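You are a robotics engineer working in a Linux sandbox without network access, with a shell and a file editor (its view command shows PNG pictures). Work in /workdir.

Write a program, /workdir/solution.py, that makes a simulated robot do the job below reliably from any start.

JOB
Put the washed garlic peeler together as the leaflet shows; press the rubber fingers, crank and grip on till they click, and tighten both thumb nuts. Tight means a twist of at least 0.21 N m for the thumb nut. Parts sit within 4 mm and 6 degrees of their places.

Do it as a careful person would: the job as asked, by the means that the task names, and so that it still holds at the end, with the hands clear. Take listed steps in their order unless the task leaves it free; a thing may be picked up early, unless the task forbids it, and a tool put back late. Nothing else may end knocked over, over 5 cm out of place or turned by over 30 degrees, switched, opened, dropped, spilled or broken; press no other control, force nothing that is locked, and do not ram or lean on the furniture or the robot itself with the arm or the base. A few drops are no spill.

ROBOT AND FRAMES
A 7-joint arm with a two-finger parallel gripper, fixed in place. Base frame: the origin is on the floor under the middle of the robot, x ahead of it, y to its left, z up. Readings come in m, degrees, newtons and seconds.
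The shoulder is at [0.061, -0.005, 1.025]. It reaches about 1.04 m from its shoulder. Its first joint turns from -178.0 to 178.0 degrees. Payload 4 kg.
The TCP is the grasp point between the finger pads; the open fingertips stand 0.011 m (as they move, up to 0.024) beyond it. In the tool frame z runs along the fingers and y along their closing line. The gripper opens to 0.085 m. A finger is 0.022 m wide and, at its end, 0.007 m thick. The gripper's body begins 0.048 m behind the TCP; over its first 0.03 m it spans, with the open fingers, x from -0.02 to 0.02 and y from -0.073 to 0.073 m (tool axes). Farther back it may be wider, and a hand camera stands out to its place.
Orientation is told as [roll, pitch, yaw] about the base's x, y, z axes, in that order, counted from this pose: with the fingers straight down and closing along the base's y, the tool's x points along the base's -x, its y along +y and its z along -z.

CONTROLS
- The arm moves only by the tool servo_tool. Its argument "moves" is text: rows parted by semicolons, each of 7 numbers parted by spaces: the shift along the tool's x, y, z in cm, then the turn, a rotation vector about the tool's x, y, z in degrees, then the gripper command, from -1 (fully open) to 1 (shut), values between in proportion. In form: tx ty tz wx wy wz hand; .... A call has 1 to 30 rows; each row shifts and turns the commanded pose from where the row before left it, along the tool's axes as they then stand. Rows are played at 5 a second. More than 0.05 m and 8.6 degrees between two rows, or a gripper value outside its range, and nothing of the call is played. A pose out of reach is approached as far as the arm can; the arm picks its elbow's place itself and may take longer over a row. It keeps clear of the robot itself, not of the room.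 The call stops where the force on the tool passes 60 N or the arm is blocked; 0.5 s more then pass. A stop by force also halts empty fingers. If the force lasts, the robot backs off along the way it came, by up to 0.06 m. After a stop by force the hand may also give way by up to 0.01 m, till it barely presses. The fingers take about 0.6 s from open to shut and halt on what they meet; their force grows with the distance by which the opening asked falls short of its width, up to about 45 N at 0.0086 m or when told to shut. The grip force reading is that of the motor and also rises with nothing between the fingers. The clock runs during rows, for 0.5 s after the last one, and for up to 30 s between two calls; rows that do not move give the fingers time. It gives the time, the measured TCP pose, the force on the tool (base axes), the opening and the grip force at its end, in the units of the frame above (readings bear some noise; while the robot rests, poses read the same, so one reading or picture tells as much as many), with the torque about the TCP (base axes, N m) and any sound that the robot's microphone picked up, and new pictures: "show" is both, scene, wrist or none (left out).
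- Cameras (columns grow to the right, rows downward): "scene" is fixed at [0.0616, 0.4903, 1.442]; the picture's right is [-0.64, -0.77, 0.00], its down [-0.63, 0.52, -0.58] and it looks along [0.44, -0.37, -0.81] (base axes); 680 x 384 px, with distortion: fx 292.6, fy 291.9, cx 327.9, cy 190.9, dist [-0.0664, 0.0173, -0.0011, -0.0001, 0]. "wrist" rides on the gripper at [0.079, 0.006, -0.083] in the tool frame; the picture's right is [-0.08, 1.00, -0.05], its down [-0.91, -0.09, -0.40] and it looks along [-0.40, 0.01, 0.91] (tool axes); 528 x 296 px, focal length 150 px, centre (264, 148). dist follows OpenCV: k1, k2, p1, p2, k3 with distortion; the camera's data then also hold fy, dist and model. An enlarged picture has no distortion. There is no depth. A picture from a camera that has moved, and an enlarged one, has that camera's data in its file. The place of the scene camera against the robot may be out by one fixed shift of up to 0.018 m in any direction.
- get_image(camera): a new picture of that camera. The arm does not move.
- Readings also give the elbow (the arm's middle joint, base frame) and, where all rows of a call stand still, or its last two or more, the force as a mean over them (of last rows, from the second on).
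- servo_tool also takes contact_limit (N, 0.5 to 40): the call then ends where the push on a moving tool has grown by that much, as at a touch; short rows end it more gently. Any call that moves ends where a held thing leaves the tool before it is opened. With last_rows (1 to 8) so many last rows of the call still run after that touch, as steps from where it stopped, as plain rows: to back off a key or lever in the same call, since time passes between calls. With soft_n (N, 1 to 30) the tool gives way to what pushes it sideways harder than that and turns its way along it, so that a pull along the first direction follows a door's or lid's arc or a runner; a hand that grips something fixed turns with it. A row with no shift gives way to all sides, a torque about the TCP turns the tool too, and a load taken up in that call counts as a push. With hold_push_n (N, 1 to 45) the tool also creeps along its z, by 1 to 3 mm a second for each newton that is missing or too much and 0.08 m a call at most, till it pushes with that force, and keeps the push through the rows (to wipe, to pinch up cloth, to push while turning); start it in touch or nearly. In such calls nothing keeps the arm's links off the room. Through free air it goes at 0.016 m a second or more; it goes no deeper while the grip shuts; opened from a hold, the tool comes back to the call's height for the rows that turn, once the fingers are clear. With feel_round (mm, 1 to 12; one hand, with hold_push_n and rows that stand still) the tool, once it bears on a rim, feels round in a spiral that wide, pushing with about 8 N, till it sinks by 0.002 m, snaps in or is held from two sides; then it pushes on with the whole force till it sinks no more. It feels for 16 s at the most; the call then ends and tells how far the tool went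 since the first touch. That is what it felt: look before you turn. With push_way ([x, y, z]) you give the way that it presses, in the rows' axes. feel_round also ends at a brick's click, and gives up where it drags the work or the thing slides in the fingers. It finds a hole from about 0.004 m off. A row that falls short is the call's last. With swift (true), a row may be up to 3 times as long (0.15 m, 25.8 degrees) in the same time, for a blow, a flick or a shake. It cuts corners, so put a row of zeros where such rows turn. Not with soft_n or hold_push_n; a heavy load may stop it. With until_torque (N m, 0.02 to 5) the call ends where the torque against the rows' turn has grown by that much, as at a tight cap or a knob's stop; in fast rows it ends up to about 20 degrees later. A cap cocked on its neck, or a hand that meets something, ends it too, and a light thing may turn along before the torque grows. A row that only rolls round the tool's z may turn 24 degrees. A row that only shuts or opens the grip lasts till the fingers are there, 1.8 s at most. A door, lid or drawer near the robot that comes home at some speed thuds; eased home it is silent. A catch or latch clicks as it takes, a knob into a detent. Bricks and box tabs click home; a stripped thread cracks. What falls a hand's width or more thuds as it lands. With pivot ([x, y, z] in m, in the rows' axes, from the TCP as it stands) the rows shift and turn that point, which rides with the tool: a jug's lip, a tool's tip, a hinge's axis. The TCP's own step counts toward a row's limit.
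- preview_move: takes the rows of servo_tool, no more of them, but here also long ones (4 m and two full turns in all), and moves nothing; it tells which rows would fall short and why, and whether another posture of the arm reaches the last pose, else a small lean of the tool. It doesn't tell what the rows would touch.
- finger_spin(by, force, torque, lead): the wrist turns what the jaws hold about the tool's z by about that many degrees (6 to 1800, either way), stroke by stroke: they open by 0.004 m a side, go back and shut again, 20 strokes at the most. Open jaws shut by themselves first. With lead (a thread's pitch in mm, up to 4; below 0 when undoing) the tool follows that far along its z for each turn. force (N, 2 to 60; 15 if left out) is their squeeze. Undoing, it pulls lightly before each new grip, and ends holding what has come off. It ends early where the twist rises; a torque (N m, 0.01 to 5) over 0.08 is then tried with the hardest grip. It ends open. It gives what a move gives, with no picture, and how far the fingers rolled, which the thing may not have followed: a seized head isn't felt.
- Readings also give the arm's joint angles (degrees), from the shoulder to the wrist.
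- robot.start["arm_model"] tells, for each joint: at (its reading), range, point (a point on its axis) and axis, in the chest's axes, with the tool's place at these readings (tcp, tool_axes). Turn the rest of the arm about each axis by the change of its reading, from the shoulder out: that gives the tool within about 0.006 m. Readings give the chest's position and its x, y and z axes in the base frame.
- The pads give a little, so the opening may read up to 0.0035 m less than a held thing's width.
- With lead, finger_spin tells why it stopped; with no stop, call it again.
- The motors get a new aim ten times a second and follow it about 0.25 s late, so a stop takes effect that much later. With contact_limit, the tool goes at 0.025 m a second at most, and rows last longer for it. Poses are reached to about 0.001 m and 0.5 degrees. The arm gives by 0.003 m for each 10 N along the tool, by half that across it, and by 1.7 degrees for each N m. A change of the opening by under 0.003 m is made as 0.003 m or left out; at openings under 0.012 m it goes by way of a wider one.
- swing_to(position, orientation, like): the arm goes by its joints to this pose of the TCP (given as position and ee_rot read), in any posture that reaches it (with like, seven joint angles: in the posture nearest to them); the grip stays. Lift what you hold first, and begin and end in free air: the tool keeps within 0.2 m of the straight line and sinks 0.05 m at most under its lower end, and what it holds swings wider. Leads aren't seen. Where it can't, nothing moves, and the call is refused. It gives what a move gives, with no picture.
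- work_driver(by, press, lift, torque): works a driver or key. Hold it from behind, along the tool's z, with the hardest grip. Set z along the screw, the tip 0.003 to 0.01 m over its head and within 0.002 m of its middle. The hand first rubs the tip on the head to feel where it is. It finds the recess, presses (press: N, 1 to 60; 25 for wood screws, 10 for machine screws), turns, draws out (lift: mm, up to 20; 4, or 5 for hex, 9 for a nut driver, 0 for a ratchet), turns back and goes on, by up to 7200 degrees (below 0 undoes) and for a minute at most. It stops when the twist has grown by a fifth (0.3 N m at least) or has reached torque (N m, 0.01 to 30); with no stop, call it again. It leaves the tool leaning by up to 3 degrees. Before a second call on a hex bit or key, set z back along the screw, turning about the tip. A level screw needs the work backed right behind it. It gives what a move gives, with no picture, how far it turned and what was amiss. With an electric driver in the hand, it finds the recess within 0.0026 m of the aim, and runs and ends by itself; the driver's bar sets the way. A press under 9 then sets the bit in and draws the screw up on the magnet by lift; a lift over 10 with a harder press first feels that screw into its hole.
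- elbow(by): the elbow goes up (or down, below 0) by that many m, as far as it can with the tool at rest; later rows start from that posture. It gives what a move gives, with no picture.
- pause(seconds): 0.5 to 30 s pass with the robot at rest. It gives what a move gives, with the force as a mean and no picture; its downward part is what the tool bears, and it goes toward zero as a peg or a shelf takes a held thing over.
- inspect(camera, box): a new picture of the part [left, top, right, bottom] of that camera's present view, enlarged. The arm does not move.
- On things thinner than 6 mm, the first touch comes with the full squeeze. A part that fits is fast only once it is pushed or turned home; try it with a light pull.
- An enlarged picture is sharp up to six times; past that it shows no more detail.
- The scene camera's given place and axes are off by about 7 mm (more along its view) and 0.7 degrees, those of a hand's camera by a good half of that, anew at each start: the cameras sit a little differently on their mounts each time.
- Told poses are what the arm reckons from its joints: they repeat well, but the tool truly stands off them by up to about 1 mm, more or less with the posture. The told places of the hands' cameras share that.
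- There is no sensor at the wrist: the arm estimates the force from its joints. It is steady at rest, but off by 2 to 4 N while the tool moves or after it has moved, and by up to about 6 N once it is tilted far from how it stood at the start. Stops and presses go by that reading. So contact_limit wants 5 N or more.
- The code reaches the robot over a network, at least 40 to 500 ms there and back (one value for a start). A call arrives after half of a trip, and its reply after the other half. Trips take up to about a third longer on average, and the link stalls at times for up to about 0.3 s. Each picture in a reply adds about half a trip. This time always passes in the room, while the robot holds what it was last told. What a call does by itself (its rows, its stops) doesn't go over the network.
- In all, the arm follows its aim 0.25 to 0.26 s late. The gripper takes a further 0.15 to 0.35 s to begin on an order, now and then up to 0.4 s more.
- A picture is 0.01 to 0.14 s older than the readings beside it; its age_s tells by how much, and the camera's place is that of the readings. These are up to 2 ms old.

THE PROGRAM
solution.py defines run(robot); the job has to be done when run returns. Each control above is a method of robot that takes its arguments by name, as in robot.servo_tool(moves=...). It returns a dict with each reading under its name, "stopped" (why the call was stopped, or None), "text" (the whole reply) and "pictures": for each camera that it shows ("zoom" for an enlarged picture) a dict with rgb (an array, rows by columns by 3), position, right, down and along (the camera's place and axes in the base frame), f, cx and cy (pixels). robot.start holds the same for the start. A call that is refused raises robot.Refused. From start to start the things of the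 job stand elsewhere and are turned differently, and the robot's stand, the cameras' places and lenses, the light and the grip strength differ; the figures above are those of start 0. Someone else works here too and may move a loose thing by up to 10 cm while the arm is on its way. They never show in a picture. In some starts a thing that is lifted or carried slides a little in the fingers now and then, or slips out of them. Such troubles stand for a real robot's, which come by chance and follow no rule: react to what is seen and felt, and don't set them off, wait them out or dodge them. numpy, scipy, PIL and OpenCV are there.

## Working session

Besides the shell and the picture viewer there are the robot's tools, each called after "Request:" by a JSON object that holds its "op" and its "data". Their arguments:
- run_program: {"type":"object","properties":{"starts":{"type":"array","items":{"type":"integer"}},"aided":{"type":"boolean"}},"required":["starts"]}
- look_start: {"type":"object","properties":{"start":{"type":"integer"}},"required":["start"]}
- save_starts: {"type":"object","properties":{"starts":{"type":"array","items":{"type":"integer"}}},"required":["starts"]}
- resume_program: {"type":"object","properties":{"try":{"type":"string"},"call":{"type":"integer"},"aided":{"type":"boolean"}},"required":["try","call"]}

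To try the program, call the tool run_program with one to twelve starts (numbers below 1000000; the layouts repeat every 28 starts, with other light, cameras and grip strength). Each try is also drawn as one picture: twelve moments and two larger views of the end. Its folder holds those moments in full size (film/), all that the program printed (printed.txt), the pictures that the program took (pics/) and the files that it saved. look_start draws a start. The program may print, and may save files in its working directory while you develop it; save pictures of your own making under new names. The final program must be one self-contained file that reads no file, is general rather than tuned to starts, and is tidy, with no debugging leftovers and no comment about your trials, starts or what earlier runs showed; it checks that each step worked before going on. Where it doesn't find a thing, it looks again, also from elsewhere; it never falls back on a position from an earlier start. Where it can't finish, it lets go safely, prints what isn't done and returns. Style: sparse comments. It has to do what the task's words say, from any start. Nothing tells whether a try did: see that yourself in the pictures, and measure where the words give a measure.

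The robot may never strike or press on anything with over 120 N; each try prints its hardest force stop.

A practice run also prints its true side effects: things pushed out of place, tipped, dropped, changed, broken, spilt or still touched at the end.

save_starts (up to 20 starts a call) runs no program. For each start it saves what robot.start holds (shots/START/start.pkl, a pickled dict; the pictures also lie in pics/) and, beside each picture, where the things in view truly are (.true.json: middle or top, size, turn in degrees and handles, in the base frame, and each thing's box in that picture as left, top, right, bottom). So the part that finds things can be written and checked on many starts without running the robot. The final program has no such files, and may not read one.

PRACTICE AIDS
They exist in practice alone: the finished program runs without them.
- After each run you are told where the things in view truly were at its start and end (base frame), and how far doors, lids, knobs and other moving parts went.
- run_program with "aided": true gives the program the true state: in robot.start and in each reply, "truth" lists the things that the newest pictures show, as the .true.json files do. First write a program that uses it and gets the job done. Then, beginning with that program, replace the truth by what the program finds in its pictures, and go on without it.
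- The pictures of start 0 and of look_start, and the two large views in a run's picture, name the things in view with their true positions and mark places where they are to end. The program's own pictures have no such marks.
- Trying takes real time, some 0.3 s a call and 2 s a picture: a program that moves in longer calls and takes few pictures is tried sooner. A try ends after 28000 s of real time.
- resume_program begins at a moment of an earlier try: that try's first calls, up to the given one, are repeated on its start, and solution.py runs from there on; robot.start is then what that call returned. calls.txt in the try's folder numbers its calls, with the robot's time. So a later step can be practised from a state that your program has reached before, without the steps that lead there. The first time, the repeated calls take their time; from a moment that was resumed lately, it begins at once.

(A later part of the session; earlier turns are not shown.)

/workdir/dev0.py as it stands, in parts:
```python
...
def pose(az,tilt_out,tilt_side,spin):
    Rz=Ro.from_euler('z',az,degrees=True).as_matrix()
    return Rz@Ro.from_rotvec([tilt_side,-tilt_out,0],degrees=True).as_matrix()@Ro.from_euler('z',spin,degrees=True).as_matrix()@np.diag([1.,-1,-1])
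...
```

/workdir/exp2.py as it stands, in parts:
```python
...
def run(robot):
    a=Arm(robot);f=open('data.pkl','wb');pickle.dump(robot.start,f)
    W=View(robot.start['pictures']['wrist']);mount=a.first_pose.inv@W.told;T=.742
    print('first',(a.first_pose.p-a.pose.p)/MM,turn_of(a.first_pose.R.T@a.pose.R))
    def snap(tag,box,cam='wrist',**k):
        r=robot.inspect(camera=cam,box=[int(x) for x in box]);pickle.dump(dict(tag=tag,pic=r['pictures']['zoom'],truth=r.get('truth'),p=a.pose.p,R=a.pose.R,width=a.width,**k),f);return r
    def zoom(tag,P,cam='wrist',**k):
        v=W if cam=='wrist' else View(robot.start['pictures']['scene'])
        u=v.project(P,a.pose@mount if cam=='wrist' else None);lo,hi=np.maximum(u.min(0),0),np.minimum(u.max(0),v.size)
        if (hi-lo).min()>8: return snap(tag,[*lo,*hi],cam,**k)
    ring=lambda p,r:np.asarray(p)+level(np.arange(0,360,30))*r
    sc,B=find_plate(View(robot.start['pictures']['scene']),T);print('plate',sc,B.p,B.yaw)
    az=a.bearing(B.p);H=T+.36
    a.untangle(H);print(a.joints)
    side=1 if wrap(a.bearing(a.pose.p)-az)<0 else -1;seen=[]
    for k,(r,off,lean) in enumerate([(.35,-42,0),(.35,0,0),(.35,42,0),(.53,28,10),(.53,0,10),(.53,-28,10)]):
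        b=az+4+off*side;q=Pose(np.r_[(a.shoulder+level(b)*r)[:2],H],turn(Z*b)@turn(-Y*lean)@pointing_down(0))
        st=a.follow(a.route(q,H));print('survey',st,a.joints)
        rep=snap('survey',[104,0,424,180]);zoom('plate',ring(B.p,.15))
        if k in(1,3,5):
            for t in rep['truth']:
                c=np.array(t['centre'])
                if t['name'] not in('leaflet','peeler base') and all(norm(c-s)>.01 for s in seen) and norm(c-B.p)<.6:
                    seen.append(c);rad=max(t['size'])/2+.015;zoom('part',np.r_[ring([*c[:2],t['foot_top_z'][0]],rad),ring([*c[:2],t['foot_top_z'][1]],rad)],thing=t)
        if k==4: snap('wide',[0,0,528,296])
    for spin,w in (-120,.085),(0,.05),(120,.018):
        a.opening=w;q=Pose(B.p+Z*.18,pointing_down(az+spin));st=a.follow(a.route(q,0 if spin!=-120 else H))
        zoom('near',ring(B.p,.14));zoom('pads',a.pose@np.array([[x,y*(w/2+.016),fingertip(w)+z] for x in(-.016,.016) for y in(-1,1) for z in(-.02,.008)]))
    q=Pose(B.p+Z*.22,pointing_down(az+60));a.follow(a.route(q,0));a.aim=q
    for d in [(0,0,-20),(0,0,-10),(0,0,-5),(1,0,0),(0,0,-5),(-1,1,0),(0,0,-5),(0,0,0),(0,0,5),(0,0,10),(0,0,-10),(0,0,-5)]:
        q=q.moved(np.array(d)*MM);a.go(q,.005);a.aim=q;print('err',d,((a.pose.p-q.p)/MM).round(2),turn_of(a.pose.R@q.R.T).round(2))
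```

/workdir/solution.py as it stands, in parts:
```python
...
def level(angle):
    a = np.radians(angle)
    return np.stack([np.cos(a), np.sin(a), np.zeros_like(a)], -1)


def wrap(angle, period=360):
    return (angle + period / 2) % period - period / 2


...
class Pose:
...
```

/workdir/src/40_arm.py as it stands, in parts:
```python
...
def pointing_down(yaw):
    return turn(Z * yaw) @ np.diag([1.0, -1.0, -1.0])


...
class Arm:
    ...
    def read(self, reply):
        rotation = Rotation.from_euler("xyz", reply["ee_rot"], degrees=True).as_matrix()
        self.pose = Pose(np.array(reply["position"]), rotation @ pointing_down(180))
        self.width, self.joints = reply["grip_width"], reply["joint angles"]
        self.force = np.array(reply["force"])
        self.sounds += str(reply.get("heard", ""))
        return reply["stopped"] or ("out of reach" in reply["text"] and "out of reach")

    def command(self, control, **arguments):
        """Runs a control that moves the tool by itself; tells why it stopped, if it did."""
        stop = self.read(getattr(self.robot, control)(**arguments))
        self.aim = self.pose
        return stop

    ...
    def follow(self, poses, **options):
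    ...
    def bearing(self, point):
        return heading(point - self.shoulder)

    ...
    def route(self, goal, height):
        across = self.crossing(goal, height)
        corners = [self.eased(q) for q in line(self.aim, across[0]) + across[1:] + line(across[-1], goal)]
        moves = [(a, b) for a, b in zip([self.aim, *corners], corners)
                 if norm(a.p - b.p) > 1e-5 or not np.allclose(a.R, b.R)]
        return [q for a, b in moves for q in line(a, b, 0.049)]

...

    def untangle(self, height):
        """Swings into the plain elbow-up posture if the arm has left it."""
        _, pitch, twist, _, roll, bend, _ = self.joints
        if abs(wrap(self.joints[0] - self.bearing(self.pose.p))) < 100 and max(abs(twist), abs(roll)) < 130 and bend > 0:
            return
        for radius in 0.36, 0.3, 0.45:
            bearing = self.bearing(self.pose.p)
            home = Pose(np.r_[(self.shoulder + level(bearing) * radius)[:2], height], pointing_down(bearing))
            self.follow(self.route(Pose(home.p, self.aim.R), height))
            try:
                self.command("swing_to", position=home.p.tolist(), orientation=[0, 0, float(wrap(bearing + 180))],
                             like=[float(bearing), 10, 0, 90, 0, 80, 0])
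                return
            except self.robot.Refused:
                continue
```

```bash
cd /workdir; head -5 runs/010_start101/calls.txt
cat > exp3.py <<'EOF'
def run(robot):
    a=Arm(robot);print(a.joints)
    b=a.bearing(a.pose.p)
    home=Pose(np.r_[(a.shoulder+level(b)*.32)[:2],1.11],pointing_down(b))
    print(a.follow(a.route(home,1.11)),a.joints,robot.pause(seconds=.5)['time'])
    for like in [[float(b),2,0,93,0,85,0],[float(b),2,0,93,0,85,0]]:
        try:
            r=robot.swing_to(position=home.p.tolist(),orientation=[0,0,float(wrap(b+180))],like=like);print(r['text'][:400].replace('\n','|'))
        except robot.Refused as e: print(e)
EOF
cat src/00_head.py src/10_solids.py src/30_view.py src/40_arm.py exp3.py > solution.py
```

```text
1 6.6 s servo_tool
2 11.7 s servo_tool
3 21.2 s swing_to
4 23.3 s servo_tool
5 23.4 s inspect
```

Request:
{"op": "run_program", "data": {"starts": [101,105], "aided": true}}

```text
start 101: the program ran to its end; ended at 14 s after 4 calls; force stops 0; side effects: none; picture: runs/011_start101/film.png
truly, at the start (base frame, m): peeler base middle [0.442, -0.112, 0.793], turned -110.0 degrees; skin pan middle [0.681, 0.196, 0.748], turned 175.0 degrees; thrust collar middle [0.476, 0.126, 0.744], turned -104.0 degrees; rotor middle [0.361, 0.078, 0.789], turned -179.0 degrees; peeler drum middle [0.542, -0.337, 0.774], turned 51.0 degrees; peeler lid middle [0.355, -0.416, 0.749], turned -124.0 degrees; brass bush middle [0.609, 0.096, 0.746], turned 59.0 degrees; feed stopper middle [0.576, 0.331, 0.749], turned 107.0 degrees; rubber finger middle [0.56, -0.128, 0.745], turned -20.0 degrees; rubber finger middle [0.399, 0.325, 0.745], turned -33.0 degrees; rubber finger middle [0.286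, -0.068, 0.745], turned 167.0 degrees; rubber finger middle [0.609, -0.156, 0.745], turned 78.0 degrees; rubber finger middle [0.3, -0.189, 0.745], turned -3.0 degrees; rubber finger middle [0.298, -0.281, 0.745], turned 15.0 degrees; thumb nut middle [0.446, 0.289, 0.745], turned -52.0 degrees; thumb nut middle [0.642, -0.109, 0.745], turned -15.0 degrees
truly, at the end (base frame, m): peeler base middle [0.442, -0.112, 0.793], turned -110.0 degrees; skin pan middle [0.681, 0.196, 0.748], turned 175.0 degrees; thrust collar middle [0.476, 0.126, 0.744], turned -104.0 degrees; rotor middle [0.361, 0.078, 0.789], turned -179.0 degrees; peeler drum middle [0.542, -0.337, 0.774], turned 51.0 degrees; peeler lid middle [0.355, -0.416, 0.749], turned -124.0 degrees; brass bush middle [0.609, 0.096, 0.746], turned 59.0 degrees; feed stopper middle [0.576, 0.331, 0.749], turned 107.0 degrees; rubber finger middle [0.56, -0.128, 0.745], turned -20.0 degrees; rubber finger middle [0.399, 0.325, 0.745], turned -33.0 degrees; rubber finger middle [0.286, -0.068, 0.745], turned 167.0 degrees; rubber finger middle [0.609, -0.156, 0.745], turned 78.0 degrees; rubber finger middle [0.3, -0.189, 0.745], turned -3.0 degrees; rubber finger middle [0.298, -0.281, 0.745], turned 15.0 degrees; thumb nut middle [0.446, 0.289, 0.745], turned -52.0 degrees; thumb nut middle [0.642, -0.109, 0.745], turned -15.0 degrees
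[107.8, -30.6, 68.8, 92.2, 28.9, 98.7, 142.7]
None [67.9, -1.6, 68.5, 95.2, 1.4, 85.5, -0.3] 6.7
time: 10.6|position: [0.3795, -0.004, 1.1098]|ee_rot: [0.2, 0.3, 179.5]|force: [0.1, 0.1, -0.1]|wrist_torque: [0.2, -0.17, -0.1]|grip_width: 0.0852|grasp_force: 0.0|joint angles: [48.1, -0.8, 48.9, 95.3, 0.8, 85.0, 0.2]|elbow: [0.0651, -0.006, 1.4459]|chest position: [-0.0001, 0.0002, 1.0247]|chest axes: [[1.0, 0.0, 0.0], [0.0, 1.0, 0.0], [0.0, 0.0, 1.0]]
time: 13.6|position: [0.3794, -0.0041, 1.1103]|ee_rot: [0.2, 0.3, 179.5]|force: [0.3, 0.3, -0.2]|wrist_torque: [0.09, -0.01, 0.22]|grip_width: 0.0852|grasp_force: 0.0|joint angles: [48.1, -0.9, 48.8, 95.2, 0.8, 85.1, 0.1]|elbow: [0.0651, -0.006, 1.4459]|chest position: [-0.0001, 0.0002, 1.0247]|chest axes: [[1.0, 0.0, 0.0], [0.0, 1.0, 0.0], [0.0, 0.0, 1.0]]

start 105: the program ran to its end; ended at 13 s after 4 calls; force stops 0; side effects: none; picture: runs/011_start105/film.png
truly, at the start (base frame, m): peeler base middle [0.553, 0.372, 0.798], turned -5.0 degrees; skin pan middle [0.368, 0.553, 0.751], turned 154.0 degrees; thrust collar middle [0.209, 0.506, 0.746], turned -41.0 degrees; rotor middle [0.912, 0.243, 0.793], turned 112.0 degrees; peeler drum middle [0.136, 0.431, 0.777], turned -104.0 degrees; peeler lid middle [0.598, 0.02, 0.752], turned -37.0 degrees; brass bush middle [0.266, 0.657, 0.748], turned -171.0 degrees; feed stopper middle [0.359, 0.396, 0.752], turned 47.0 degrees; rubber finger middle [0.723, 0.06, 0.748], turned 25.0 degrees; rubber finger middle [0.459, 0.172, 0.748], turned -4.0 degrees; rubber finger middle [0.65, 0.172, 0.748], turned -8.0 degrees; rubber finger middle [0.421, 0.217, 0.748], turned 0.0 degrees; rubber finger middle [0.184, 0.553, 0.748], turned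 -78.0 degrees; rubber finger middle [0.272, 0.593, 0.748], turned 163.0 degrees; thumb nut middle [0.057, 0.544, 0.747], turned -127.0 degrees; thumb nut middle [0.338, 0.73, 0.747], turned 66.0 degrees
truly, at the end (base frame, m): peeler base middle [0.553, 0.372, 0.798], turned -5.0 degrees; skin pan middle [0.368, 0.553, 0.751], turned 154.0 degrees; thrust collar middle [0.209, 0.506, 0.746], turned -41.0 degrees; rotor middle [0.912, 0.243, 0.793], turned 112.0 degrees; peeler drum middle [0.136, 0.431, 0.777], turned -104.0 degrees; peeler lid middle [0.598, 0.02, 0.752], turned -37.0 degrees; brass bush middle [0.266, 0.657, 0.748], turned -171.0 degrees; feed stopper middle [0.359, 0.396, 0.752], turned 47.0 degrees; rubber finger middle [0.723, 0.06, 0.748], turned 25.0 degrees; rubber finger middle [0.459, 0.172, 0.748], turned -4.0 degrees; rubber finger middle [0.65, 0.172, 0.748], turned -8.0 degrees; rubber finger middle [0.421, 0.217, 0.748], turned 0.0 degrees; rubber finger middle [0.184, 0.553, 0.748], turned -78.0 degrees; rubber finger middle [0.272, 0.593, 0.748], turned 163.0 degrees; thumb nut middle [0.057, 0.544, 0.747], turned -127.0 degrees; thumb nut middle [0.338, 0.73, 0.747], turned 66.0 degrees
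[118.5, -17.8, 77.2, 90.0, 17.4, 93.9, 139.3]
None [84.5, -1.3, 65.0, 95.3, 1.2, 85.4, -0.2] 6.0
time: 9.9|position: [0.3618, 0.1067, 1.1098]|ee_rot: [0.0, -0.2, -160.5]|force: [0.1, -0.9, 1.7]|wrist_torque: [0.18, -0.01, 0.03]|grip_width: 0.0853|grasp_force: 0.1|joint angles: [71.4, -0.4, 52.5, 95.0, 0.3, 85.4, 0.7]|elbow: [0.068, -0.001, 1.446]|chest position: [0.0, -0.0002, 1.0248]|chest axes: [[1.0, 0.0, 0.0], [0.0, 1.0, 0.0], [0.0, 0.0, 1.0]]
time: 13.0|position: [0.3618, 0.1067, 1.1097]|ee_rot: [0.0, -0.2, -160.5]|force: [-1.0, -0.6, 0.7]|wrist_torque: [0.13, -0.27, 0.05]|grip_width: 0.0853|grasp_force: 0.0|joint angles: [71.3, -0.4, 52.5, 95.0, 0.4, 85.4, 0.6]|elbow: [0.068, -0.001, 1.446]|chest position: [0.0, -0.0002, 1.0248]|chest axes: [[1.0, 0.0, 0.0], [0.0, 1.0, 0.0], [0.0, 0.0, 1.0]]
```

```bash
cd /workdir && cat > exp3.py <<'EOF'
def run(robot):
    a=Arm(robot);J=lambda:np.round(a.joints).astype(int)
    b=a.bearing(a.pose.p)
    home=lambda r,s=0:Pose(np.r_[(a.shoulder+level(b)*r)[:2],1.11],pointing_down(b+s))
    print(a.follow(a.route(home(.5,140),1.11)),J())
    print(a.follow(a.route(home(.5),1.11)),J())
    for r,like in [(.5,[float(b),25,0,65,0,90,0])]:
        try:
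            a.command('swing_to',position=home(r).p.tolist(),orientation=[0,0,float(wrap(b+180))],like=like);print('swing',J())
        except robot.Refused as e: print(e)
    for k in range(2):
        print(a.follow(a.route(home(.4),1.11)),J())
        print('elbow',a.command('elbow',by=-.06),J())
        print(a.follow(a.route(home(.24),1.11)),J())
        print('elbow',a.command('elbow',by=.1),J())
        print(a.follow(a.route(home(.5),1.11)),J(),robot.pause(seconds=.5)['time'])
EOF
cat src/00_head.py src/10_solids.py src/30_view.py src/40_arm.py exp3.py > solution.py
```

```text
(no output)
```

Request:
{"op": "run_program", "data": {"starts": [101], "aided": true}}

```text
start 101: the program ran to its end; ended at 37 s after 15 calls; force stops 0; side effects: none; picture: runs/012_start101/film.png
truly, at the start (base frame, m): peeler base middle [0.442, -0.112, 0.793], turned -110.0 degrees; skin pan middle [0.681, 0.196, 0.748], turned 175.0 degrees; thrust collar middle [0.476, 0.126, 0.744], turned -104.0 degrees; rotor middle [0.361, 0.078, 0.789], turned -179.0 degrees; peeler drum middle [0.542, -0.337, 0.774], turned 51.0 degrees; peeler lid middle [0.355, -0.416, 0.749], turned -124.0 degrees; brass bush middle [0.609, 0.096, 0.746], turned 59.0 degrees; feed stopper middle [0.576, 0.331, 0.749], turned 107.0 degrees; rubber finger middle [0.56, -0.128, 0.745], turned -20.0 degrees; rubber finger middle [0.399, 0.325, 0.745], turned -33.0 degrees; rubber finger middle [0.286, -0.068, 0.745], turned 167.0 degrees; rubber finger middle [0.609, -0.156, 0.745], turned 78.0 degrees; rubber finger middle [0.3, -0.189, 0.745], turned -3.0 degrees; rubber finger middle [0.298, -0.281, 0.745], turned 15.0 degrees; thumb nut middle [0.446, 0.289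, 0.745], turned -52.0 degrees; thumb nut middle [0.642, -0.109, 0.745], turned -15.0 degrees
truly, at the end (base frame, m): peeler base middle [0.442, -0.112, 0.793], turned -110.0 degrees; skin pan middle [0.681, 0.196, 0.748], turned 175.0 degrees; thrust collar middle [0.476, 0.126, 0.744], turned -104.0 degrees; rotor middle [0.361, 0.078, 0.789], turned -179.0 degrees; peeler drum middle [0.542, -0.337, 0.774], turned 51.0 degrees; peeler lid middle [0.355, -0.416, 0.749], turned -124.0 degrees; brass bush middle [0.609, 0.096, 0.746], turned 59.0 degrees; feed stopper middle [0.576, 0.331, 0.749], turned 107.0 degrees; rubber finger middle [0.56, -0.128, 0.745], turned -20.0 degrees; rubber finger middle [0.399, 0.325, 0.745], turned -33.0 degrees; rubber finger middle [0.286, -0.068, 0.745], turned 167.0 degrees; rubber finger middle [0.609, -0.156, 0.745], turned 78.0 degrees; rubber finger middle [0.3, -0.189, 0.745], turned -3.0 degrees; rubber finger middle [0.298, -0.281, 0.745], turned 15.0 degrees; thumb nut middle [0.446, 0.289, 0.745], turned -52.0 degrees; thumb nut middle [0.642, -0.109, 0.745], turned -15.0 degrees
None [146 -39 109  62  37 101 116]
None [156 -29 141  62  18  94 -11]
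swing [ 2 26  5 61 -2 93  2]
None [ 3 12  5 81 -1 87  1]
elbow False [ 53  33  95  83 -33  99  36]
None [ 89  31 134 105 -22  97  46]
elbow out of reach [113  20 140 105 -13  90  28]
None [149 -34 122  62  29  97 -19] 26.2
None [130 -19 115  83  17  89 -16]
elbow False [126 -36  85  83  36  99 -36]
None [ 94 -34  50 105  26  97 -46]
elbow out of reach [ 48 -15  36 105   8  87 -14]
None [ 24  30  48  62 -22  96  17] 36.6
```

```bash
cd /workdir && python3 - <<'EOF'
s=open('src/40_arm.py').read()
i=s.index('    def untangle')
s=s[:i]+'''    def untangle(self, bearing, height):
        """Swings into the plain elbow-up posture if the arm has left it."""
        for radius in 0.5, 0.45, 0.54:
            _, pitch, twist, _, roll, bend, _ = self.joints
            if pitch > -15 and abs(twist) < 110 and abs(roll) < 130 and bend > 0:
                return
            home = Pose(np.r_[(self.shoulder + level(bearing) * radius)[:2], height], pointing_down(bearing))
            self.follow(self.route(home, height))
            try:
                self.command("swing_to", position=home.p.tolist(), orientation=[0, 0, float(wrap(bearing + 180))],
                             like=[float(bearing), 25, 0, 65, 0, 90, 0])
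            except self.robot.Refused:
                continue


'''
open('src/40_arm.py','w').write(s)
s=open('exp2.py').read()
s=s.replace("a.untangle(H);print(a.joints)","").replace("st=a.follow(a.route(q,H));print('survey',st,a.joints)","a.untangle(az,H);st=a.follow(a.route(q,H));st and print('survey',st,a.joints)")
s=s.replace("    print('first'","    ('first'").replace(";print('plate',sc,B.p,B.yaw)","")
s=s[:s.index("    q=Pose(B.p+Z*.22")]
open('exp2.py','w').write(s)
EOF
cat src/00_head.py src/10_solids.py src/30_view.py src/40_arm.py exp2.py > solution.py
```

```text
(no output)
```

Request:
{"op": "run_program", "data": {"starts": [113,114,115,117,119,120,122,123,124,125,126,133], "aided": true}}

```text
start 113: the program ran to its end; ended at 34 s after 36 calls; force stops 0; side effects: none; picture: runs/013_start113/film.png
truly, at the start (base frame, m): peeler base middle [0.435, 0.362, 0.804], turned 135.0 degrees; skin pan middle [0.596, 0.106, 0.758], turned -135.0 degrees; thrust collar middle [0.521, 0.525, 0.753], turned 145.0 degrees; rotor middle [0.695, 0.311, 0.8], turned -180.0 degrees; peeler drum middle [0.194, 0.416, 0.784], turned -48.0 degrees; peeler lid middle [0.313, 0.595, 0.759], turned 3.0 degrees; brass bush middle [0.361, 0.472, 0.756], turned 94.0 degrees; feed stopper middle [0.873, 0.289, 0.759], turned -142.0 degrees; rubber finger middle [0.416, 0.212, 0.755], turned -163.0 degrees; rubber finger middle [0.364, 0.739, 0.755], turned -104.0 degrees; rubber finger middle [0.436, 0.516, 0.755], turned 21.0 degrees; rubber finger middle [0.149, 0.603, 0.755], turned -87.0 degrees; rubber finger middle [0.273, 0.284, 0.755], turned -153.0 degrees; rubber finger middle [0.461, 0.656, 0.755], turned 0.0 degrees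; thumb nut middle [0.57, 0.386, 0.754], turned 55.0 degrees; thumb nut middle [0.146, 0.645, 0.754], turned -14.0 degrees
truly, at the end (base frame, m): peeler base middle [0.435, 0.362, 0.804], turned 135.0 degrees; skin pan middle [0.596, 0.106, 0.758], turned -135.0 degrees; thrust collar middle [0.521, 0.525, 0.753], turned 145.0 degrees; rotor middle [0.695, 0.311, 0.8], turned -180.0 degrees; peeler drum middle [0.194, 0.416, 0.784], turned -48.0 degrees; peeler lid middle [0.313, 0.595, 0.759], turned 3.0 degrees; brass bush middle [0.361, 0.472, 0.756], turned 94.0 degrees; feed stopper middle [0.873, 0.289, 0.759], turned -142.0 degrees; rubber finger middle [0.416, 0.212, 0.755], turned -163.0 degrees; rubber finger middle [0.364, 0.739, 0.755], turned -104.0 degrees; rubber finger middle [0.436, 0.516, 0.755], turned 21.0 degrees; rubber finger middle [0.149, 0.603, 0.755], turned -87.0 degrees; rubber finger middle [0.273, 0.284, 0.755], turned -153.0 degrees; rubber finger middle [0.461, 0.656, 0.755], turned 0.0 degrees; thumb nut middle [0.57, 0.386, 0.754], turned 55.0 degrees; thumb nut middle [0.146, 0.645, 0.754], turned -14.0 degrees

start 114: the program ran to its end; ended at 41 s after 39 calls; force stops 0; side effects: none; picture: runs/013_start114/film.png
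truly, at the start (base frame, m): peeler base middle [0.436, 0.362, 0.796], turned -48.0 degrees; skin pan middle [0.31, 0.533, 0.749], turned 141.0 degrees; thrust collar middle [0.254, 0.692, 0.744], turned -139.0 degrees; rotor middle [0.226, 0.407, 0.791], turned -40.0 degrees; peeler drum middle [0.633, 0.29, 0.776], turned -40.0 degrees; peeler lid middle [0.541, 0.107, 0.75], turned 9.0 degrees; brass bush middle [0.516, 0.522, 0.747], turned 45.0 degrees; feed stopper middle [0.077, 0.62, 0.75], turned 173.0 degrees; rubber finger middle [0.347, 0.208, 0.746], turned -5.0 degrees; rubber finger middle [0.309, 0.318, 0.746], turned -69.0 degrees; rubber finger middle [0.165, 0.519, 0.746], turned -22.0 degrees; rubber finger middle [0.051, 0.524, 0.746], turned -96.0 degrees; rubber finger middle [0.497, 0.566, 0.746], turned 26.0 degrees; rubber finger middle [0.865, 0.414, 0.746], turned -101.0 degrees; thumb nut middle [0.7, 0.153, 0.745], turned -38.0 degrees; thumb nut middle [0.232, 0.771, 0.745], turned -82.0 degrees
truly, at the end (base frame, m): peeler base middle [0.436, 0.362, 0.796], turned -48.0 degrees; skin pan middle [0.31, 0.533, 0.749], turned 141.0 degrees; thrust collar middle [0.254, 0.692, 0.744], turned -139.0 degrees; rotor middle [0.226, 0.407, 0.791], turned -40.0 degrees; peeler drum middle [0.633, 0.29, 0.776], turned -40.0 degrees; peeler lid middle [0.541, 0.107, 0.75], turned 9.0 degrees; brass bush middle [0.516, 0.522, 0.747], turned 45.0 degrees; feed stopper middle [0.077, 0.62, 0.75], turned 173.0 degrees; rubber finger middle [0.347, 0.208, 0.746], turned -5.0 degrees; rubber finger middle [0.309, 0.318, 0.746], turned -69.0 degrees; rubber finger middle [0.165, 0.519, 0.746], turned -22.0 degrees; rubber finger middle [0.051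, 0.524, 0.746], turned -96.0 degrees; rubber finger middle [0.497, 0.566, 0.746], turned 26.0 degrees; rubber finger middle [0.865, 0.414, 0.746], turned -101.0 degrees; thumb nut middle [0.232, 0.771, 0.745], turned -82.0 degrees; crank grip middle [0.692, 0.369, 0.751], turned -21.0 degrees

start 115: the program ran to its end; ended at 36 s after 41 calls; force stops 0; side effects: none; picture: runs/013_start115/film.png
truly, at the start (base frame, m): peeler base middle [0.518, 0.358, 0.788], turned -30.0 degrees; skin pan middle [0.365, 0.515, 0.744], turned -63.0 degrees; thrust collar middle [0.108, 0.403, 0.74], turned -98.0 degrees; rotor middle [0.726, 0.182, 0.784], turned -53.0 degrees; peeler drum middle [0.326, 0.35, 0.769], turned 77.0 degrees; peeler lid middle [0.621, -0.026, 0.745], turned 125.0 degrees; brass bush middle [0.589, 0.43, 0.742], turned -51.0 degrees; feed stopper middle [0.535, 0.173, 0.745], turned 50.0 degrees; rubber finger middle [0.337, 0.155, 0.741], turned 150.0 degrees; rubber finger middle [0.162, 0.453, 0.741], turned 143.0 degrees; rubber finger middle [0.373, 0.141, 0.741], turned 159.0 degrees; rubber finger middle [0.252, 0.519, 0.741], turned -156.0 degrees; rubber finger middle [0.469, 0.166, 0.741], turned -105.0 degrees; rubber finger middle [0.424, 0.199, 0.741], turned 145.0 degrees; thumb nut middle [0.367, 0.266, 0.74], turned 61.0 degrees; thumb nut middle [0.382, 0.725, 0.74], turned 155.0 degrees
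truly, at the end (base frame, m): peeler base middle [0.518, 0.358, 0.788], turned -30.0 degrees; skin pan middle [0.365, 0.515, 0.744], turned -63.0 degrees; thrust collar middle [0.108, 0.403, 0.74], turned -98.0 degrees; rotor middle [0.726, 0.182, 0.784], turned -53.0 degrees; peeler drum middle [0.326, 0.35, 0.769], turned 77.0 degrees; peeler lid middle [0.621, -0.026, 0.745], turned 125.0 degrees; brass bush middle [0.589, 0.43, 0.742], turned -51.0 degrees; feed stopper middle [0.535, 0.173, 0.745], turned 50.0 degrees; rubber finger middle [0.337, 0.155, 0.741], turned 150.0 degrees; rubber finger middle [0.162, 0.453, 0.741], turned 143.0 degrees; rubber finger middle [0.373, 0.141, 0.741], turned 159.0 degrees; rubber finger middle [0.252, 0.519, 0.741], turned -156.0 degrees; rubber finger middle [0.469, 0.166, 0.741], turned -105.0 degrees; rubber finger middle [0.424, 0.199, 0.741], turned 145.0 degrees; thumb nut middle [0.367, 0.266, 0.74], turned 61.0 degrees; thumb nut middle [0.382, 0.725, 0.74], turned 155.0 degrees

start 117: the program ran to its end; ended at 32 s after 43 calls; force stops 0; side effects: none; picture: runs/013_start117/film.png
truly, at the start (base frame, m): peeler base middle [0.569, -0.21, 0.798], turned -91.0 degrees; skin pan middle [0.371, -0.378, 0.755], turned 158.0 degrees; thrust collar middle [0.393, -0.074, 0.75], turned 142.0 degrees; rotor middle [0.406, 0.024, 0.794], turned -169.0 degrees; peeler drum middle [0.522, -0.39, 0.779], turned -20.0 degrees; peeler lid middle [0.391, -0.168, 0.756], turned -122.0 degrees; brass bush middle [0.341, -0.077, 0.752], turned 113.0 degrees; feed stopper middle [0.546, -0.066, 0.756], turned -164.0 degrees; rubber finger middle [0.573, 0.073, 0.752], turned 8.0 degrees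; rubber finger middle [0.576, 0.125, 0.752], turned -8.0 degrees; rubber finger middle [0.368, 0.212, 0.752], turned 110.0 degrees; rubber finger middle [0.601, 0.002, 0.752], turned -54.0 degrees; rubber finger middle [0.465, -0.608, 0.752], turned 172.0 degrees; rubber finger middle [0.637, 0.274, 0.752], turned -73.0 degrees; thumb nut middle [0.278, -0.213, 0.751], turned 152.0 degrees; thumb nut middle [0.299, -0.134, 0.751], turned 91.0 degrees
truly, at the end (base frame, m): peeler base middle [0.569, -0.21, 0.798], turned -91.0 degrees; skin pan middle [0.371, -0.378, 0.755], turned 158.0 degrees; thrust collar middle [0.393, -0.074, 0.75], turned 142.0 degrees; rotor middle [0.406, 0.024, 0.794], turned -169.0 degrees; peeler drum middle [0.522, -0.39, 0.779], turned -20.0 degrees; peeler lid middle [0.391, -0.168, 0.756], turned -122.0 degrees; brass bush middle [0.341, -0.077, 0.752], turned 113.0 degrees; feed stopper middle [0.546, -0.066, 0.756], turned -164.0 degrees; rubber finger middle [0.573, 0.073, 0.752], turned 8.0 degrees; rubber finger middle [0.576, 0.125, 0.752], turned -8.0 degrees; rubber finger middle [0.368, 0.212, 0.752], turned 110.0 degrees; rubber finger middle [0.465, -0.608, 0.752], turned 172.0 degrees; rubber finger middle [0.637, 0.274, 0.752], turned -73.0 degrees; thumb nut middle [0.278, -0.213, 0.751], turned 152.0 degrees; thumb nut middle [0.299, -0.134, 0.751], turned 91.0 degrees; crank middle [0.395, -0.561, 0.754], turned 11.0 degrees

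start 119: the program ran to its end; ended at 33 s after 40 calls; force stops 0; side effects: none; picture: runs/013_start119/film.png
truly, at the start (base frame, m): peeler base middle [0.481, -0.156, 0.794], turned -92.0 degrees; skin pan middle [0.489, 0.067, 0.75], turned -68.0 degrees; thrust collar middle [0.656, -0.303, 0.745], turned -40.0 degrees; rotor middle [0.483, -0.418, 0.789], turned -149.0 degrees; peeler drum middle [0.505, 0.298, 0.775], turned 74.0 degrees; peeler lid middle [0.307, -0.299, 0.751], turned -72.0 degrees; brass bush middle [0.629, -0.232, 0.747], turned -86.0 degrees; feed stopper middle [0.312, 0.093, 0.751], turned -19.0 degrees; rubber finger middle [0.681, -0.137, 0.747], turned 42.0 degrees; rubber finger middle [0.276, 0.007, 0.747], turned 9.0 degrees; rubber finger middle [0.476, -0.561, 0.747], turned -8.0 degrees; rubber finger middle [0.747, 0.168, 0.747], turned -137.0 degrees; rubber finger middle [0.612, -0.13, 0.747], turned -82.0 degrees; rubber finger middle [0.577, -0.19, 0.747], turned 0.0 degrees; thumb nut middle [0.679, 0.184, 0.746], turned -94.0 degrees; thumb nut middle [0.404, 0.034, 0.746], turned 121.0 degrees
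truly, at the end (base frame, m): peeler base middle [0.481, -0.156, 0.794], turned -92.0 degrees; skin pan middle [0.489, 0.067, 0.75], turned -68.0 degrees; thrust collar middle [0.656, -0.303, 0.745], turned -40.0 degrees; rotor middle [0.483, -0.418, 0.789], turned -149.0 degrees; peeler drum middle [0.505, 0.298, 0.775], turned 74.0 degrees; peeler lid middle [0.307, -0.299, 0.751], turned -72.0 degrees; brass bush middle [0.629, -0.232, 0.747], turned -86.0 degrees; feed stopper middle [0.312, 0.093, 0.751], turned -19.0 degrees; rubber finger middle [0.681, -0.137, 0.747], turned 42.0 degrees; rubber finger middle [0.276, 0.007, 0.747], turned 9.0 degrees; rubber finger middle [0.476, -0.561, 0.747], turned -8.0 degrees; rubber finger middle [0.747, 0.168, 0.747], turned -137.0 degrees; rubber finger middle [0.612, -0.13, 0.747], turned -82.0 degrees; rubber finger middle [0.577, -0.19, 0.747], turned 0.0 degrees; thumb nut middle [0.679, 0.184, 0.746], turned -94.0 degrees; thumb nut middle [0.404, 0.034, 0.746], turned 121.0 degrees

start 120: the program ran to its end; ended at 48 s after 43 calls; force stops 0; side effects: none; picture: runs/013_start120/film.png
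truly, at the start (base frame, m): peeler base middle [0.515, -0.212, 0.802], turned 179.0 degrees; skin pan middle [0.563, 0.0, 0.758], turned -117.0 degrees; thrust collar middle [0.328, -0.122, 0.753], turned 64.0 degrees; rotor middle [0.576, -0.396, 0.798], turned -142.0 degrees; peeler drum middle [0.375, 0.038, 0.783], turned -113.0 degrees; peeler lid middle [0.355, -0.485, 0.759], turned -58.0 degrees; brass bush middle [0.707, 0.131, 0.755], turned -158.0 degrees; feed stopper middle [0.494, 0.205, 0.759], turned -174.0 degrees; rubber finger middle [0.651, -0.189, 0.754], turned 18.0 degrees; rubber finger middle [0.389, 0.145, 0.754], turned -2.0 degrees; rubber finger middle [0.488, -0.609, 0.754], turned 131.0 degrees; rubber finger middle [0.356, -0.217, 0.754], turned 170.0 degrees; rubber finger middle [0.427, -0.039, 0.754], turned -59.0 degrees; rubber finger middle [0.542, 0.102, 0.754], turned -129.0 degrees; thumb nut middle [0.699, 0.052, 0.754], turned 0.0 degrees; thumb nut middle [0.498, -0.107, 0.754], turned -77.0 degrees
truly, at the end (base frame, m): peeler base middle [0.515, -0.212, 0.802], turned 179.0 degrees; skin pan middle [0.563, 0.0, 0.758], turned -117.0 degrees; thrust collar middle [0.328, -0.122, 0.753], turned 64.0 degrees; rotor middle [0.576, -0.396, 0.798], turned -142.0 degrees; peeler drum middle [0.375, 0.038, 0.783], turned -113.0 degrees; peeler lid middle [0.355, -0.485, 0.759], turned -58.0 degrees; feed stopper middle [0.494, 0.205, 0.759], turned -174.0 degrees; rubber finger middle [0.651, -0.189, 0.754], turned 18.0 degrees; rubber finger middle [0.389, 0.145, 0.754], turned -2.0 degrees; rubber finger middle [0.488, -0.609, 0.754], turned 131.0 degrees; rubber finger middle [0.356, -0.217, 0.754], turned 170.0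 degrees; rubber finger middle [0.427, -0.039, 0.754], turned -59.0 degrees; rubber finger middle [0.542, 0.102, 0.754], turned -129.0 degrees; thumb nut middle [0.498, -0.107, 0.754], turned -77.0 degrees; crank middle [0.564, -0.548, 0.757], turned 27.0 degrees; crank grip middle [0.405, -0.358, 0.759], turned 51.0 degrees

start 122: the program ran to its end; ended at 37 s after 41 calls; force stops 0; side effects: none; picture: runs/013_start122/film.png
truly, at the start (base frame, m): peeler base middle [0.098, 0.496, 0.803], turned 3.0 degrees; skin pan middle [-0.146, 0.532, 0.76], turned 122.0 degrees; thrust collar middle [-0.331, 0.511, 0.755], turned -179.0 degrees; rotor middle [-0.154, 0.336, 0.799], turned -4.0 degrees; peeler drum middle [0.24, 0.675, 0.785], turned -171.0 degrees; peeler lid middle [0.303, 0.454, 0.761], turned 176.0 degrees; brass bush middle [0.154, 0.372, 0.758], turned 144.0 degrees; feed stopper middle [0.371, 0.579, 0.761], turned -174.0 degrees; rubber finger middle [0.071, 0.606, 0.757], turned 165.0 degrees; rubber finger middle [-0.316, 0.586, 0.757], turned -93.0 degrees; rubber finger middle [-0.279, 0.495, 0.757], turned 11.0 degrees; rubber finger middle [0.08, 0.374, 0.757], turned -5.0 degrees; rubber finger middle [0.04, 0.664, 0.757], turned -62.0 degrees; rubber finger middle [-0.047, 0.318, 0.757], turned -89.0 degrees; thumb nut middle [-0.094, 0.413, 0.756], turned -173.0 degrees; thumb nut middle [0.054, 0.316, 0.756], turned -65.0 degrees
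truly, at the end (base frame, m): peeler base middle [0.098, 0.496, 0.803], turned 3.0 degrees; skin pan middle [-0.146, 0.532, 0.76], turned 122.0 degrees; thrust collar middle [-0.331, 0.511, 0.755], turned -179.0 degrees; rotor middle [-0.154, 0.336, 0.799], turned -4.0 degrees; peeler drum middle [0.24, 0.675, 0.785], turned -171.0 degrees; peeler lid middle [0.303, 0.454, 0.761], turned 176.0 degrees; brass bush middle [0.154, 0.372, 0.758], turned 144.0 degrees; feed stopper middle [0.371, 0.579, 0.761], turned -174.0 degrees; rubber finger middle [0.071, 0.606, 0.757], turned 165.0 degrees; rubber finger middle [-0.316, 0.586, 0.757], turned -93.0 degrees; rubber finger middle [-0.279, 0.495, 0.757], turned 11.0 degrees; rubber finger middle [0.08, 0.374, 0.757], turned -5.0 degrees; rubber finger middle [0.04, 0.664, 0.757], turned -62.0 degrees; thumb nut middle [0.054, 0.316, 0.756], turned -65.0 degrees; crank middle [0.427, 0.482, 0.759], turned 106.0 degrees; crank grip middle [0.51, 0.545, 0.762], turned -129.0 degrees

start 123: the program ran to its end; ended at 52 s after 43 calls; force stops 0; side effects: none; picture: runs/013_start123/film.png
truly, at the start (base frame, m): peeler base middle [0.514, -0.048, 0.794], turned -178.0 degrees; skin pan middle [0.503, 0.212, 0.749], turned 180.0 degrees; thrust collar middle [0.46, 0.086, 0.744], turned 24.0 degrees; rotor middle [0.315, 0.193, 0.79], turned -124.0 degrees; peeler drum middle [0.532, -0.213, 0.775], turned -97.0 degrees; peeler lid middle [0.353, -0.329, 0.75], turned 36.0 degrees; brass bush middle [0.411, -0.192, 0.747], turned 91.0 degrees; feed stopper middle [0.574, -0.313, 0.75], turned -103.0 degrees; rubber finger middle [0.31, -0.099, 0.746], turned 82.0 degrees; rubber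 finger middle [0.439, 0.313, 0.746], turned 155.0 degrees; rubber finger middle [0.326, -0.033, 0.746], turned -40.0 degrees; rubber finger middle [0.651, 0.246, 0.746], turned -116.0 degrees; rubber finger middle [0.564, 0.08, 0.746], turned -92.0 degrees; rubber finger middle [0.283, 0.012, 0.746], turned 33.0 degrees; thumb nut middle [0.379, -0.133, 0.745], turned 20.0 degrees; thumb nut middle [0.371, 0.327, 0.745], turned 85.0 degrees
truly, at the end (base frame, m): peeler base middle [0.514, -0.048, 0.794], turned -178.0 degrees; skin pan middle [0.503, 0.212, 0.749], turned 180.0 degrees; thrust collar middle [0.46, 0.086, 0.744], turned 24.0 degrees; rotor middle [0.315, 0.193, 0.79], turned -124.0 degrees; peeler drum middle [0.532, -0.213, 0.775], turned -97.0 degrees; peeler lid middle [0.353, -0.329, 0.75], turned 36.0 degrees; brass bush middle [0.411, -0.192, 0.747], turned 91.0 degrees; feed stopper middle [0.574, -0.313, 0.75], turned -103.0 degrees; rubber finger middle [0.31, -0.099, 0.746], turned 82.0 degrees; rubber finger middle [0.439, 0.313, 0.746], turned 155.0 degrees; rubber finger middle [0.326, -0.033, 0.746], turned -40.0 degrees; rubber finger middle [0.651, 0.246, 0.746], turned -116.0 degrees; rubber finger middle [0.564, 0.08, 0.746], turned -92.0 degrees; rubber finger middle [0.283, 0.012, 0.746], turned 33.0 degrees; thumb nut middle [0.379, -0.133, 0.745], turned 20.0 degrees; thumb nut middle [0.371, 0.327, 0.745], turned 85.0 degrees

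start 124: the program ran to its end; ended at 37 s after 39 calls; force stops 0; side effects: none; picture: runs/013_start124/film.png
truly, at the start (base frame, m): peeler base middle [0.472, 0.296, 0.804], turned -42.0 degrees; skin pan middle [0.386, 0.462, 0.76], turned -22.0 degrees; thrust collar middle [0.777, 0.19, 0.755], turned -99.0 degrees; rotor middle [0.211, 0.313, 0.8], turned -55.0 degrees; peeler drum middle [0.615, 0.363, 0.785], turned 64.0 degrees; peeler lid middle [0.55, 0.0, 0.761], turned -22.0 degrees; brass bush middle [0.402, 0.171, 0.758], turned 115.0 degrees; feed stopper middle [0.364, 0.643, 0.761], turned -37.0 degrees; rubber finger middle [0.283, 0.175, 0.757], turned -164.0 degrees; rubber finger middle [0.308, 0.253, 0.757], turned 62.0 degrees; rubber finger middle [0.238, 0.49, 0.757], turned 0.0 degrees; rubber finger middle [0.29, 0.535, 0.757], turned -4.0 degrees; rubber finger middle [0.721, -0.079, 0.757], turned 46.0 degrees; rubber finger middle [0.37, 0.227, 0.757], turned 41.0 degrees; thumb nut middle [0.487, 0.557, 0.756], turned 161.0 degrees; thumb nut middle [0.075, 0.445, 0.756], turned 124.0 degrees
truly, at the end (base frame, m): peeler base middle [0.472, 0.296, 0.804], turned -42.0 degrees; skin pan middle [0.386, 0.462, 0.76], turned -22.0 degrees; thrust collar middle [0.777, 0.19, 0.755], turned -99.0 degrees; rotor middle [0.211, 0.313, 0.8], turned -55.0 degrees; peeler drum middle [0.615, 0.363, 0.785], turned 64.0 degrees; peeler lid middle [0.55, 0.0, 0.761], turned -22.0 degrees; brass bush middle [0.402, 0.171, 0.758], turned 115.0 degrees; feed stopper middle [0.364, 0.643, 0.761], turned -37.0 degrees; rubber finger middle [0.283, 0.175, 0.757], turned -164.0 degrees; rubber finger middle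 [0.308, 0.253, 0.757], turned 62.0 degrees; rubber finger middle [0.238, 0.49, 0.757], turned 0.0 degrees; rubber finger middle [0.29, 0.535, 0.757], turned -4.0 degrees; rubber finger middle [0.721, -0.079, 0.757], turned 46.0 degrees; rubber finger middle [0.37, 0.227, 0.757], turned 41.0 degrees; thumb nut middle [0.487, 0.557, 0.756], turned 161.0 degrees; thumb nut middle [0.075, 0.445, 0.756], turned 124.0 degrees

start 125: the program ran to its end; ended at 35 s after 39 calls; force stops 0; side effects: none; picture: runs/013_start125/film.png
truly, at the start (base frame, m): peeler base middle [0.484, 0.379, 0.801], turned -124.0 degrees; skin pan middle [0.611, 0.034, 0.756], turned 163.0 degrees; thrust collar middle [0.321, 0.347, 0.751], turned -168.0 degrees; rotor middle [0.694, 0.34, 0.797], turned 87.0 degrees; peeler drum middle [0.193, 0.449, 0.782], turned 156.0 degrees; peeler lid middle [0.358, 0.552, 0.757], turned 83.0 degrees; brass bush middle [0.291, 0.671, 0.753], turned 166.0 degrees; feed stopper middle [0.106, 0.639, 0.757], turned 105.0 degrees; rubber finger middle [0.334, 0.28, 0.752], turned -32.0 degrees; rubber finger middle [0.423, 0.207, 0.752], turned -158.0 degrees; rubber finger middle [0.31, 0.774, 0.752], turned -118.0 degrees; rubber finger middle [0.192, 0.614, 0.752], turned 68.0 degrees; rubber finger middle [0.317, 0.237, 0.752], turned 126.0 degrees; rubber finger middle [0.818, 0.27, 0.752], turned -7.0 degrees; thumb nut middle [0.176, 0.58, 0.752], turned -115.0 degrees; thumb nut middle [0.555, 0.214, 0.752], turned -97.0 degrees
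truly, at the end (base frame, m): peeler base middle [0.484, 0.379, 0.801], turned -124.0 degrees; skin pan middle [0.611, 0.034, 0.756], turned 163.0 degrees; thrust collar middle [0.321, 0.347, 0.751], turned -168.0 degrees; rotor middle [0.694, 0.34, 0.797], turned 87.0 degrees; peeler drum middle [0.193, 0.449, 0.782], turned 156.0 degrees; peeler lid middle [0.358, 0.552, 0.757], turned 83.0 degrees; brass bush middle [0.291, 0.671, 0.753], turned 166.0 degrees; feed stopper middle [0.106, 0.639, 0.757], turned 105.0 degrees; rubber finger middle [0.334, 0.28, 0.752], turned -32.0 degrees; rubber finger middle [0.423, 0.207, 0.752], turned -158.0 degrees; rubber finger middle [0.31, 0.774, 0.752], turned -118.0 degrees; rubber finger middle [0.192, 0.614, 0.752], turned 68.0 degrees; rubber finger middle [0.317, 0.237, 0.752], turned 126.0 degrees; rubber finger middle [0.818, 0.27, 0.752], turned -7.0 degrees; thumb nut middle [0.176, 0.58, 0.752], turned -115.0 degrees; thumb nut middle [0.555, 0.214, 0.752], turned -97.0 degrees

start 126: the program ran to its end; ended at 37 s after 41 calls; force stops 0; side effects: none; picture: runs/013_start126/film.png
truly, at the start (base frame, m): peeler base middle [0.519, 0.324, 0.795], turned -23.0 degrees; skin pan middle [0.351, 0.579, 0.75], turned 41.0 degrees; thrust collar middle [0.604, 0.427, 0.745], turned 43.0 degrees; rotor middle [0.252, 0.38, 0.79], turned 10.0 degrees; peeler drum middle [0.727, 0.258, 0.775], turned 144.0 degrees; peeler lid middle [0.573, 0.06, 0.751], turned -73.0 degrees; brass bush middle [0.195, 0.512, 0.748], turned -16.0 degrees; feed stopper middle [0.675, 0.402, 0.751], turned 55.0 degrees; rubber finger middle [0.479, 0.167, 0.747], turned 76.0 degrees; rubber finger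 middle [0.304, 0.706, 0.747], turned -120.0 degrees; rubber finger middle [0.252, 0.527, 0.747], turned -129.0 degrees; rubber finger middle [0.46, 0.498, 0.747], turned 68.0 degrees; rubber finger middle [0.377, 0.351, 0.747], turned 57.0 degrees; rubber finger middle [0.354, 0.281, 0.747], turned -179.0 degrees; thumb nut middle [0.444, 0.23, 0.746], turned -107.0 degrees; thumb nut middle [0.411, 0.434, 0.746], turned -31.0 degrees
truly, at the end (base frame, m): peeler base middle [0.519, 0.324, 0.795], turned -23.0 degrees; skin pan middle [0.351, 0.579, 0.75], turned 41.0 degrees; thrust collar middle [0.604, 0.427, 0.745], turned 43.0 degrees; rotor middle [0.252, 0.38, 0.79], turned 10.0 degrees; peeler drum middle [0.727, 0.258, 0.775], turned 144.0 degrees; peeler lid middle [0.573, 0.06, 0.751], turned -73.0 degrees; brass bush middle [0.195, 0.512, 0.748], turned -16.0 degrees; feed stopper middle [0.675, 0.402, 0.751], turned 55.0 degrees; rubber finger middle [0.479, 0.167, 0.747], turned 76.0 degrees; rubber finger middle [0.304, 0.706, 0.747], turned -120.0 degrees; rubber finger middle [0.252, 0.527, 0.747], turned -129.0 degrees; rubber finger middle [0.46, 0.498, 0.747], turned 68.0 degrees; rubber finger middle [0.377, 0.351, 0.747], turned 57.0 degrees; rubber finger middle [0.354, 0.281, 0.747], turned -179.0 degrees; thumb nut middle [0.444, 0.23, 0.746], turned -107.0 degrees; thumb nut middle [0.411, 0.434, 0.746], turned -31.0 degrees

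start 133: the program ran to its end; ended at 49 s after 40 calls; force stops 0; side effects: none; picture: runs/013_start133/film.png
truly, at the start (base frame, m): peeler base middle [0.553, 0.372, 0.798], turned -5.0 degrees; skin pan middle [0.368, 0.553, 0.751], turned 154.0 degrees; thrust collar middle [0.209, 0.506, 0.746], turned -41.0 degrees; rotor middle [0.912, 0.242, 0.793], turned 112.0 degrees; peeler drum middle [0.136, 0.431, 0.777], turned -104.0 degrees; peeler lid middle [0.598, 0.019, 0.752], turned -37.0 degrees; brass bush middle [0.266, 0.657, 0.748], turned -171.0 degrees; feed stopper middle [0.359, 0.396, 0.752], turned 47.0 degrees; rubber finger middle [0.723, 0.06, 0.748], turned 25.0 degrees; rubber finger middle [0.459, 0.172, 0.748], turned -4.0 degrees; rubber finger middle [0.65, 0.172, 0.748], turned -8.0 degrees; rubber finger middle [0.421, 0.217, 0.748], turned 0.0 degrees; rubber finger middle [0.184, 0.553, 0.748], turned -78.0 degrees; rubber finger middle [0.272, 0.593, 0.748], turned 163.0 degrees; thumb nut middle [0.057, 0.544, 0.747], turned -127.0 degrees; thumb nut middle [0.339, 0.729, 0.747], turned 66.0 degrees
truly, at the end (base frame, m): peeler base middle [0.553, 0.372, 0.798], turned -5.0 degrees; skin pan middle [0.368, 0.553, 0.751], turned 154.0 degrees; thrust collar middle [0.209, 0.506, 0.746], turned -41.0 degrees; rotor middle [0.912, 0.242, 0.793], turned 112.0 degrees; peeler drum middle [0.136, 0.431, 0.777], turned -104.0 degrees; peeler lid middle [0.598, 0.019, 0.752], turned -37.0 degrees; brass bush middle [0.266, 0.657, 0.748], turned -171.0 degrees; feed stopper middle [0.359, 0.396, 0.752], turned 47.0 degrees; rubber finger middle [0.723, 0.06, 0.748], turned 25.0 degrees; rubber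 finger middle [0.459, 0.172, 0.748], turned -4.0 degrees; rubber finger middle [0.65, 0.172, 0.748], turned -8.0 degrees; rubber finger middle [0.421, 0.217, 0.748], turned 0.0 degrees; rubber finger middle [0.184, 0.553, 0.748], turned -78.0 degrees; rubber finger middle [0.272, 0.593, 0.748], turned 163.0 degrees; thumb nut middle [0.057, 0.544, 0.747], turned -127.0 degrees; thumb nut middle [0.339, 0.729, 0.747], turned 66.0 degrees
```

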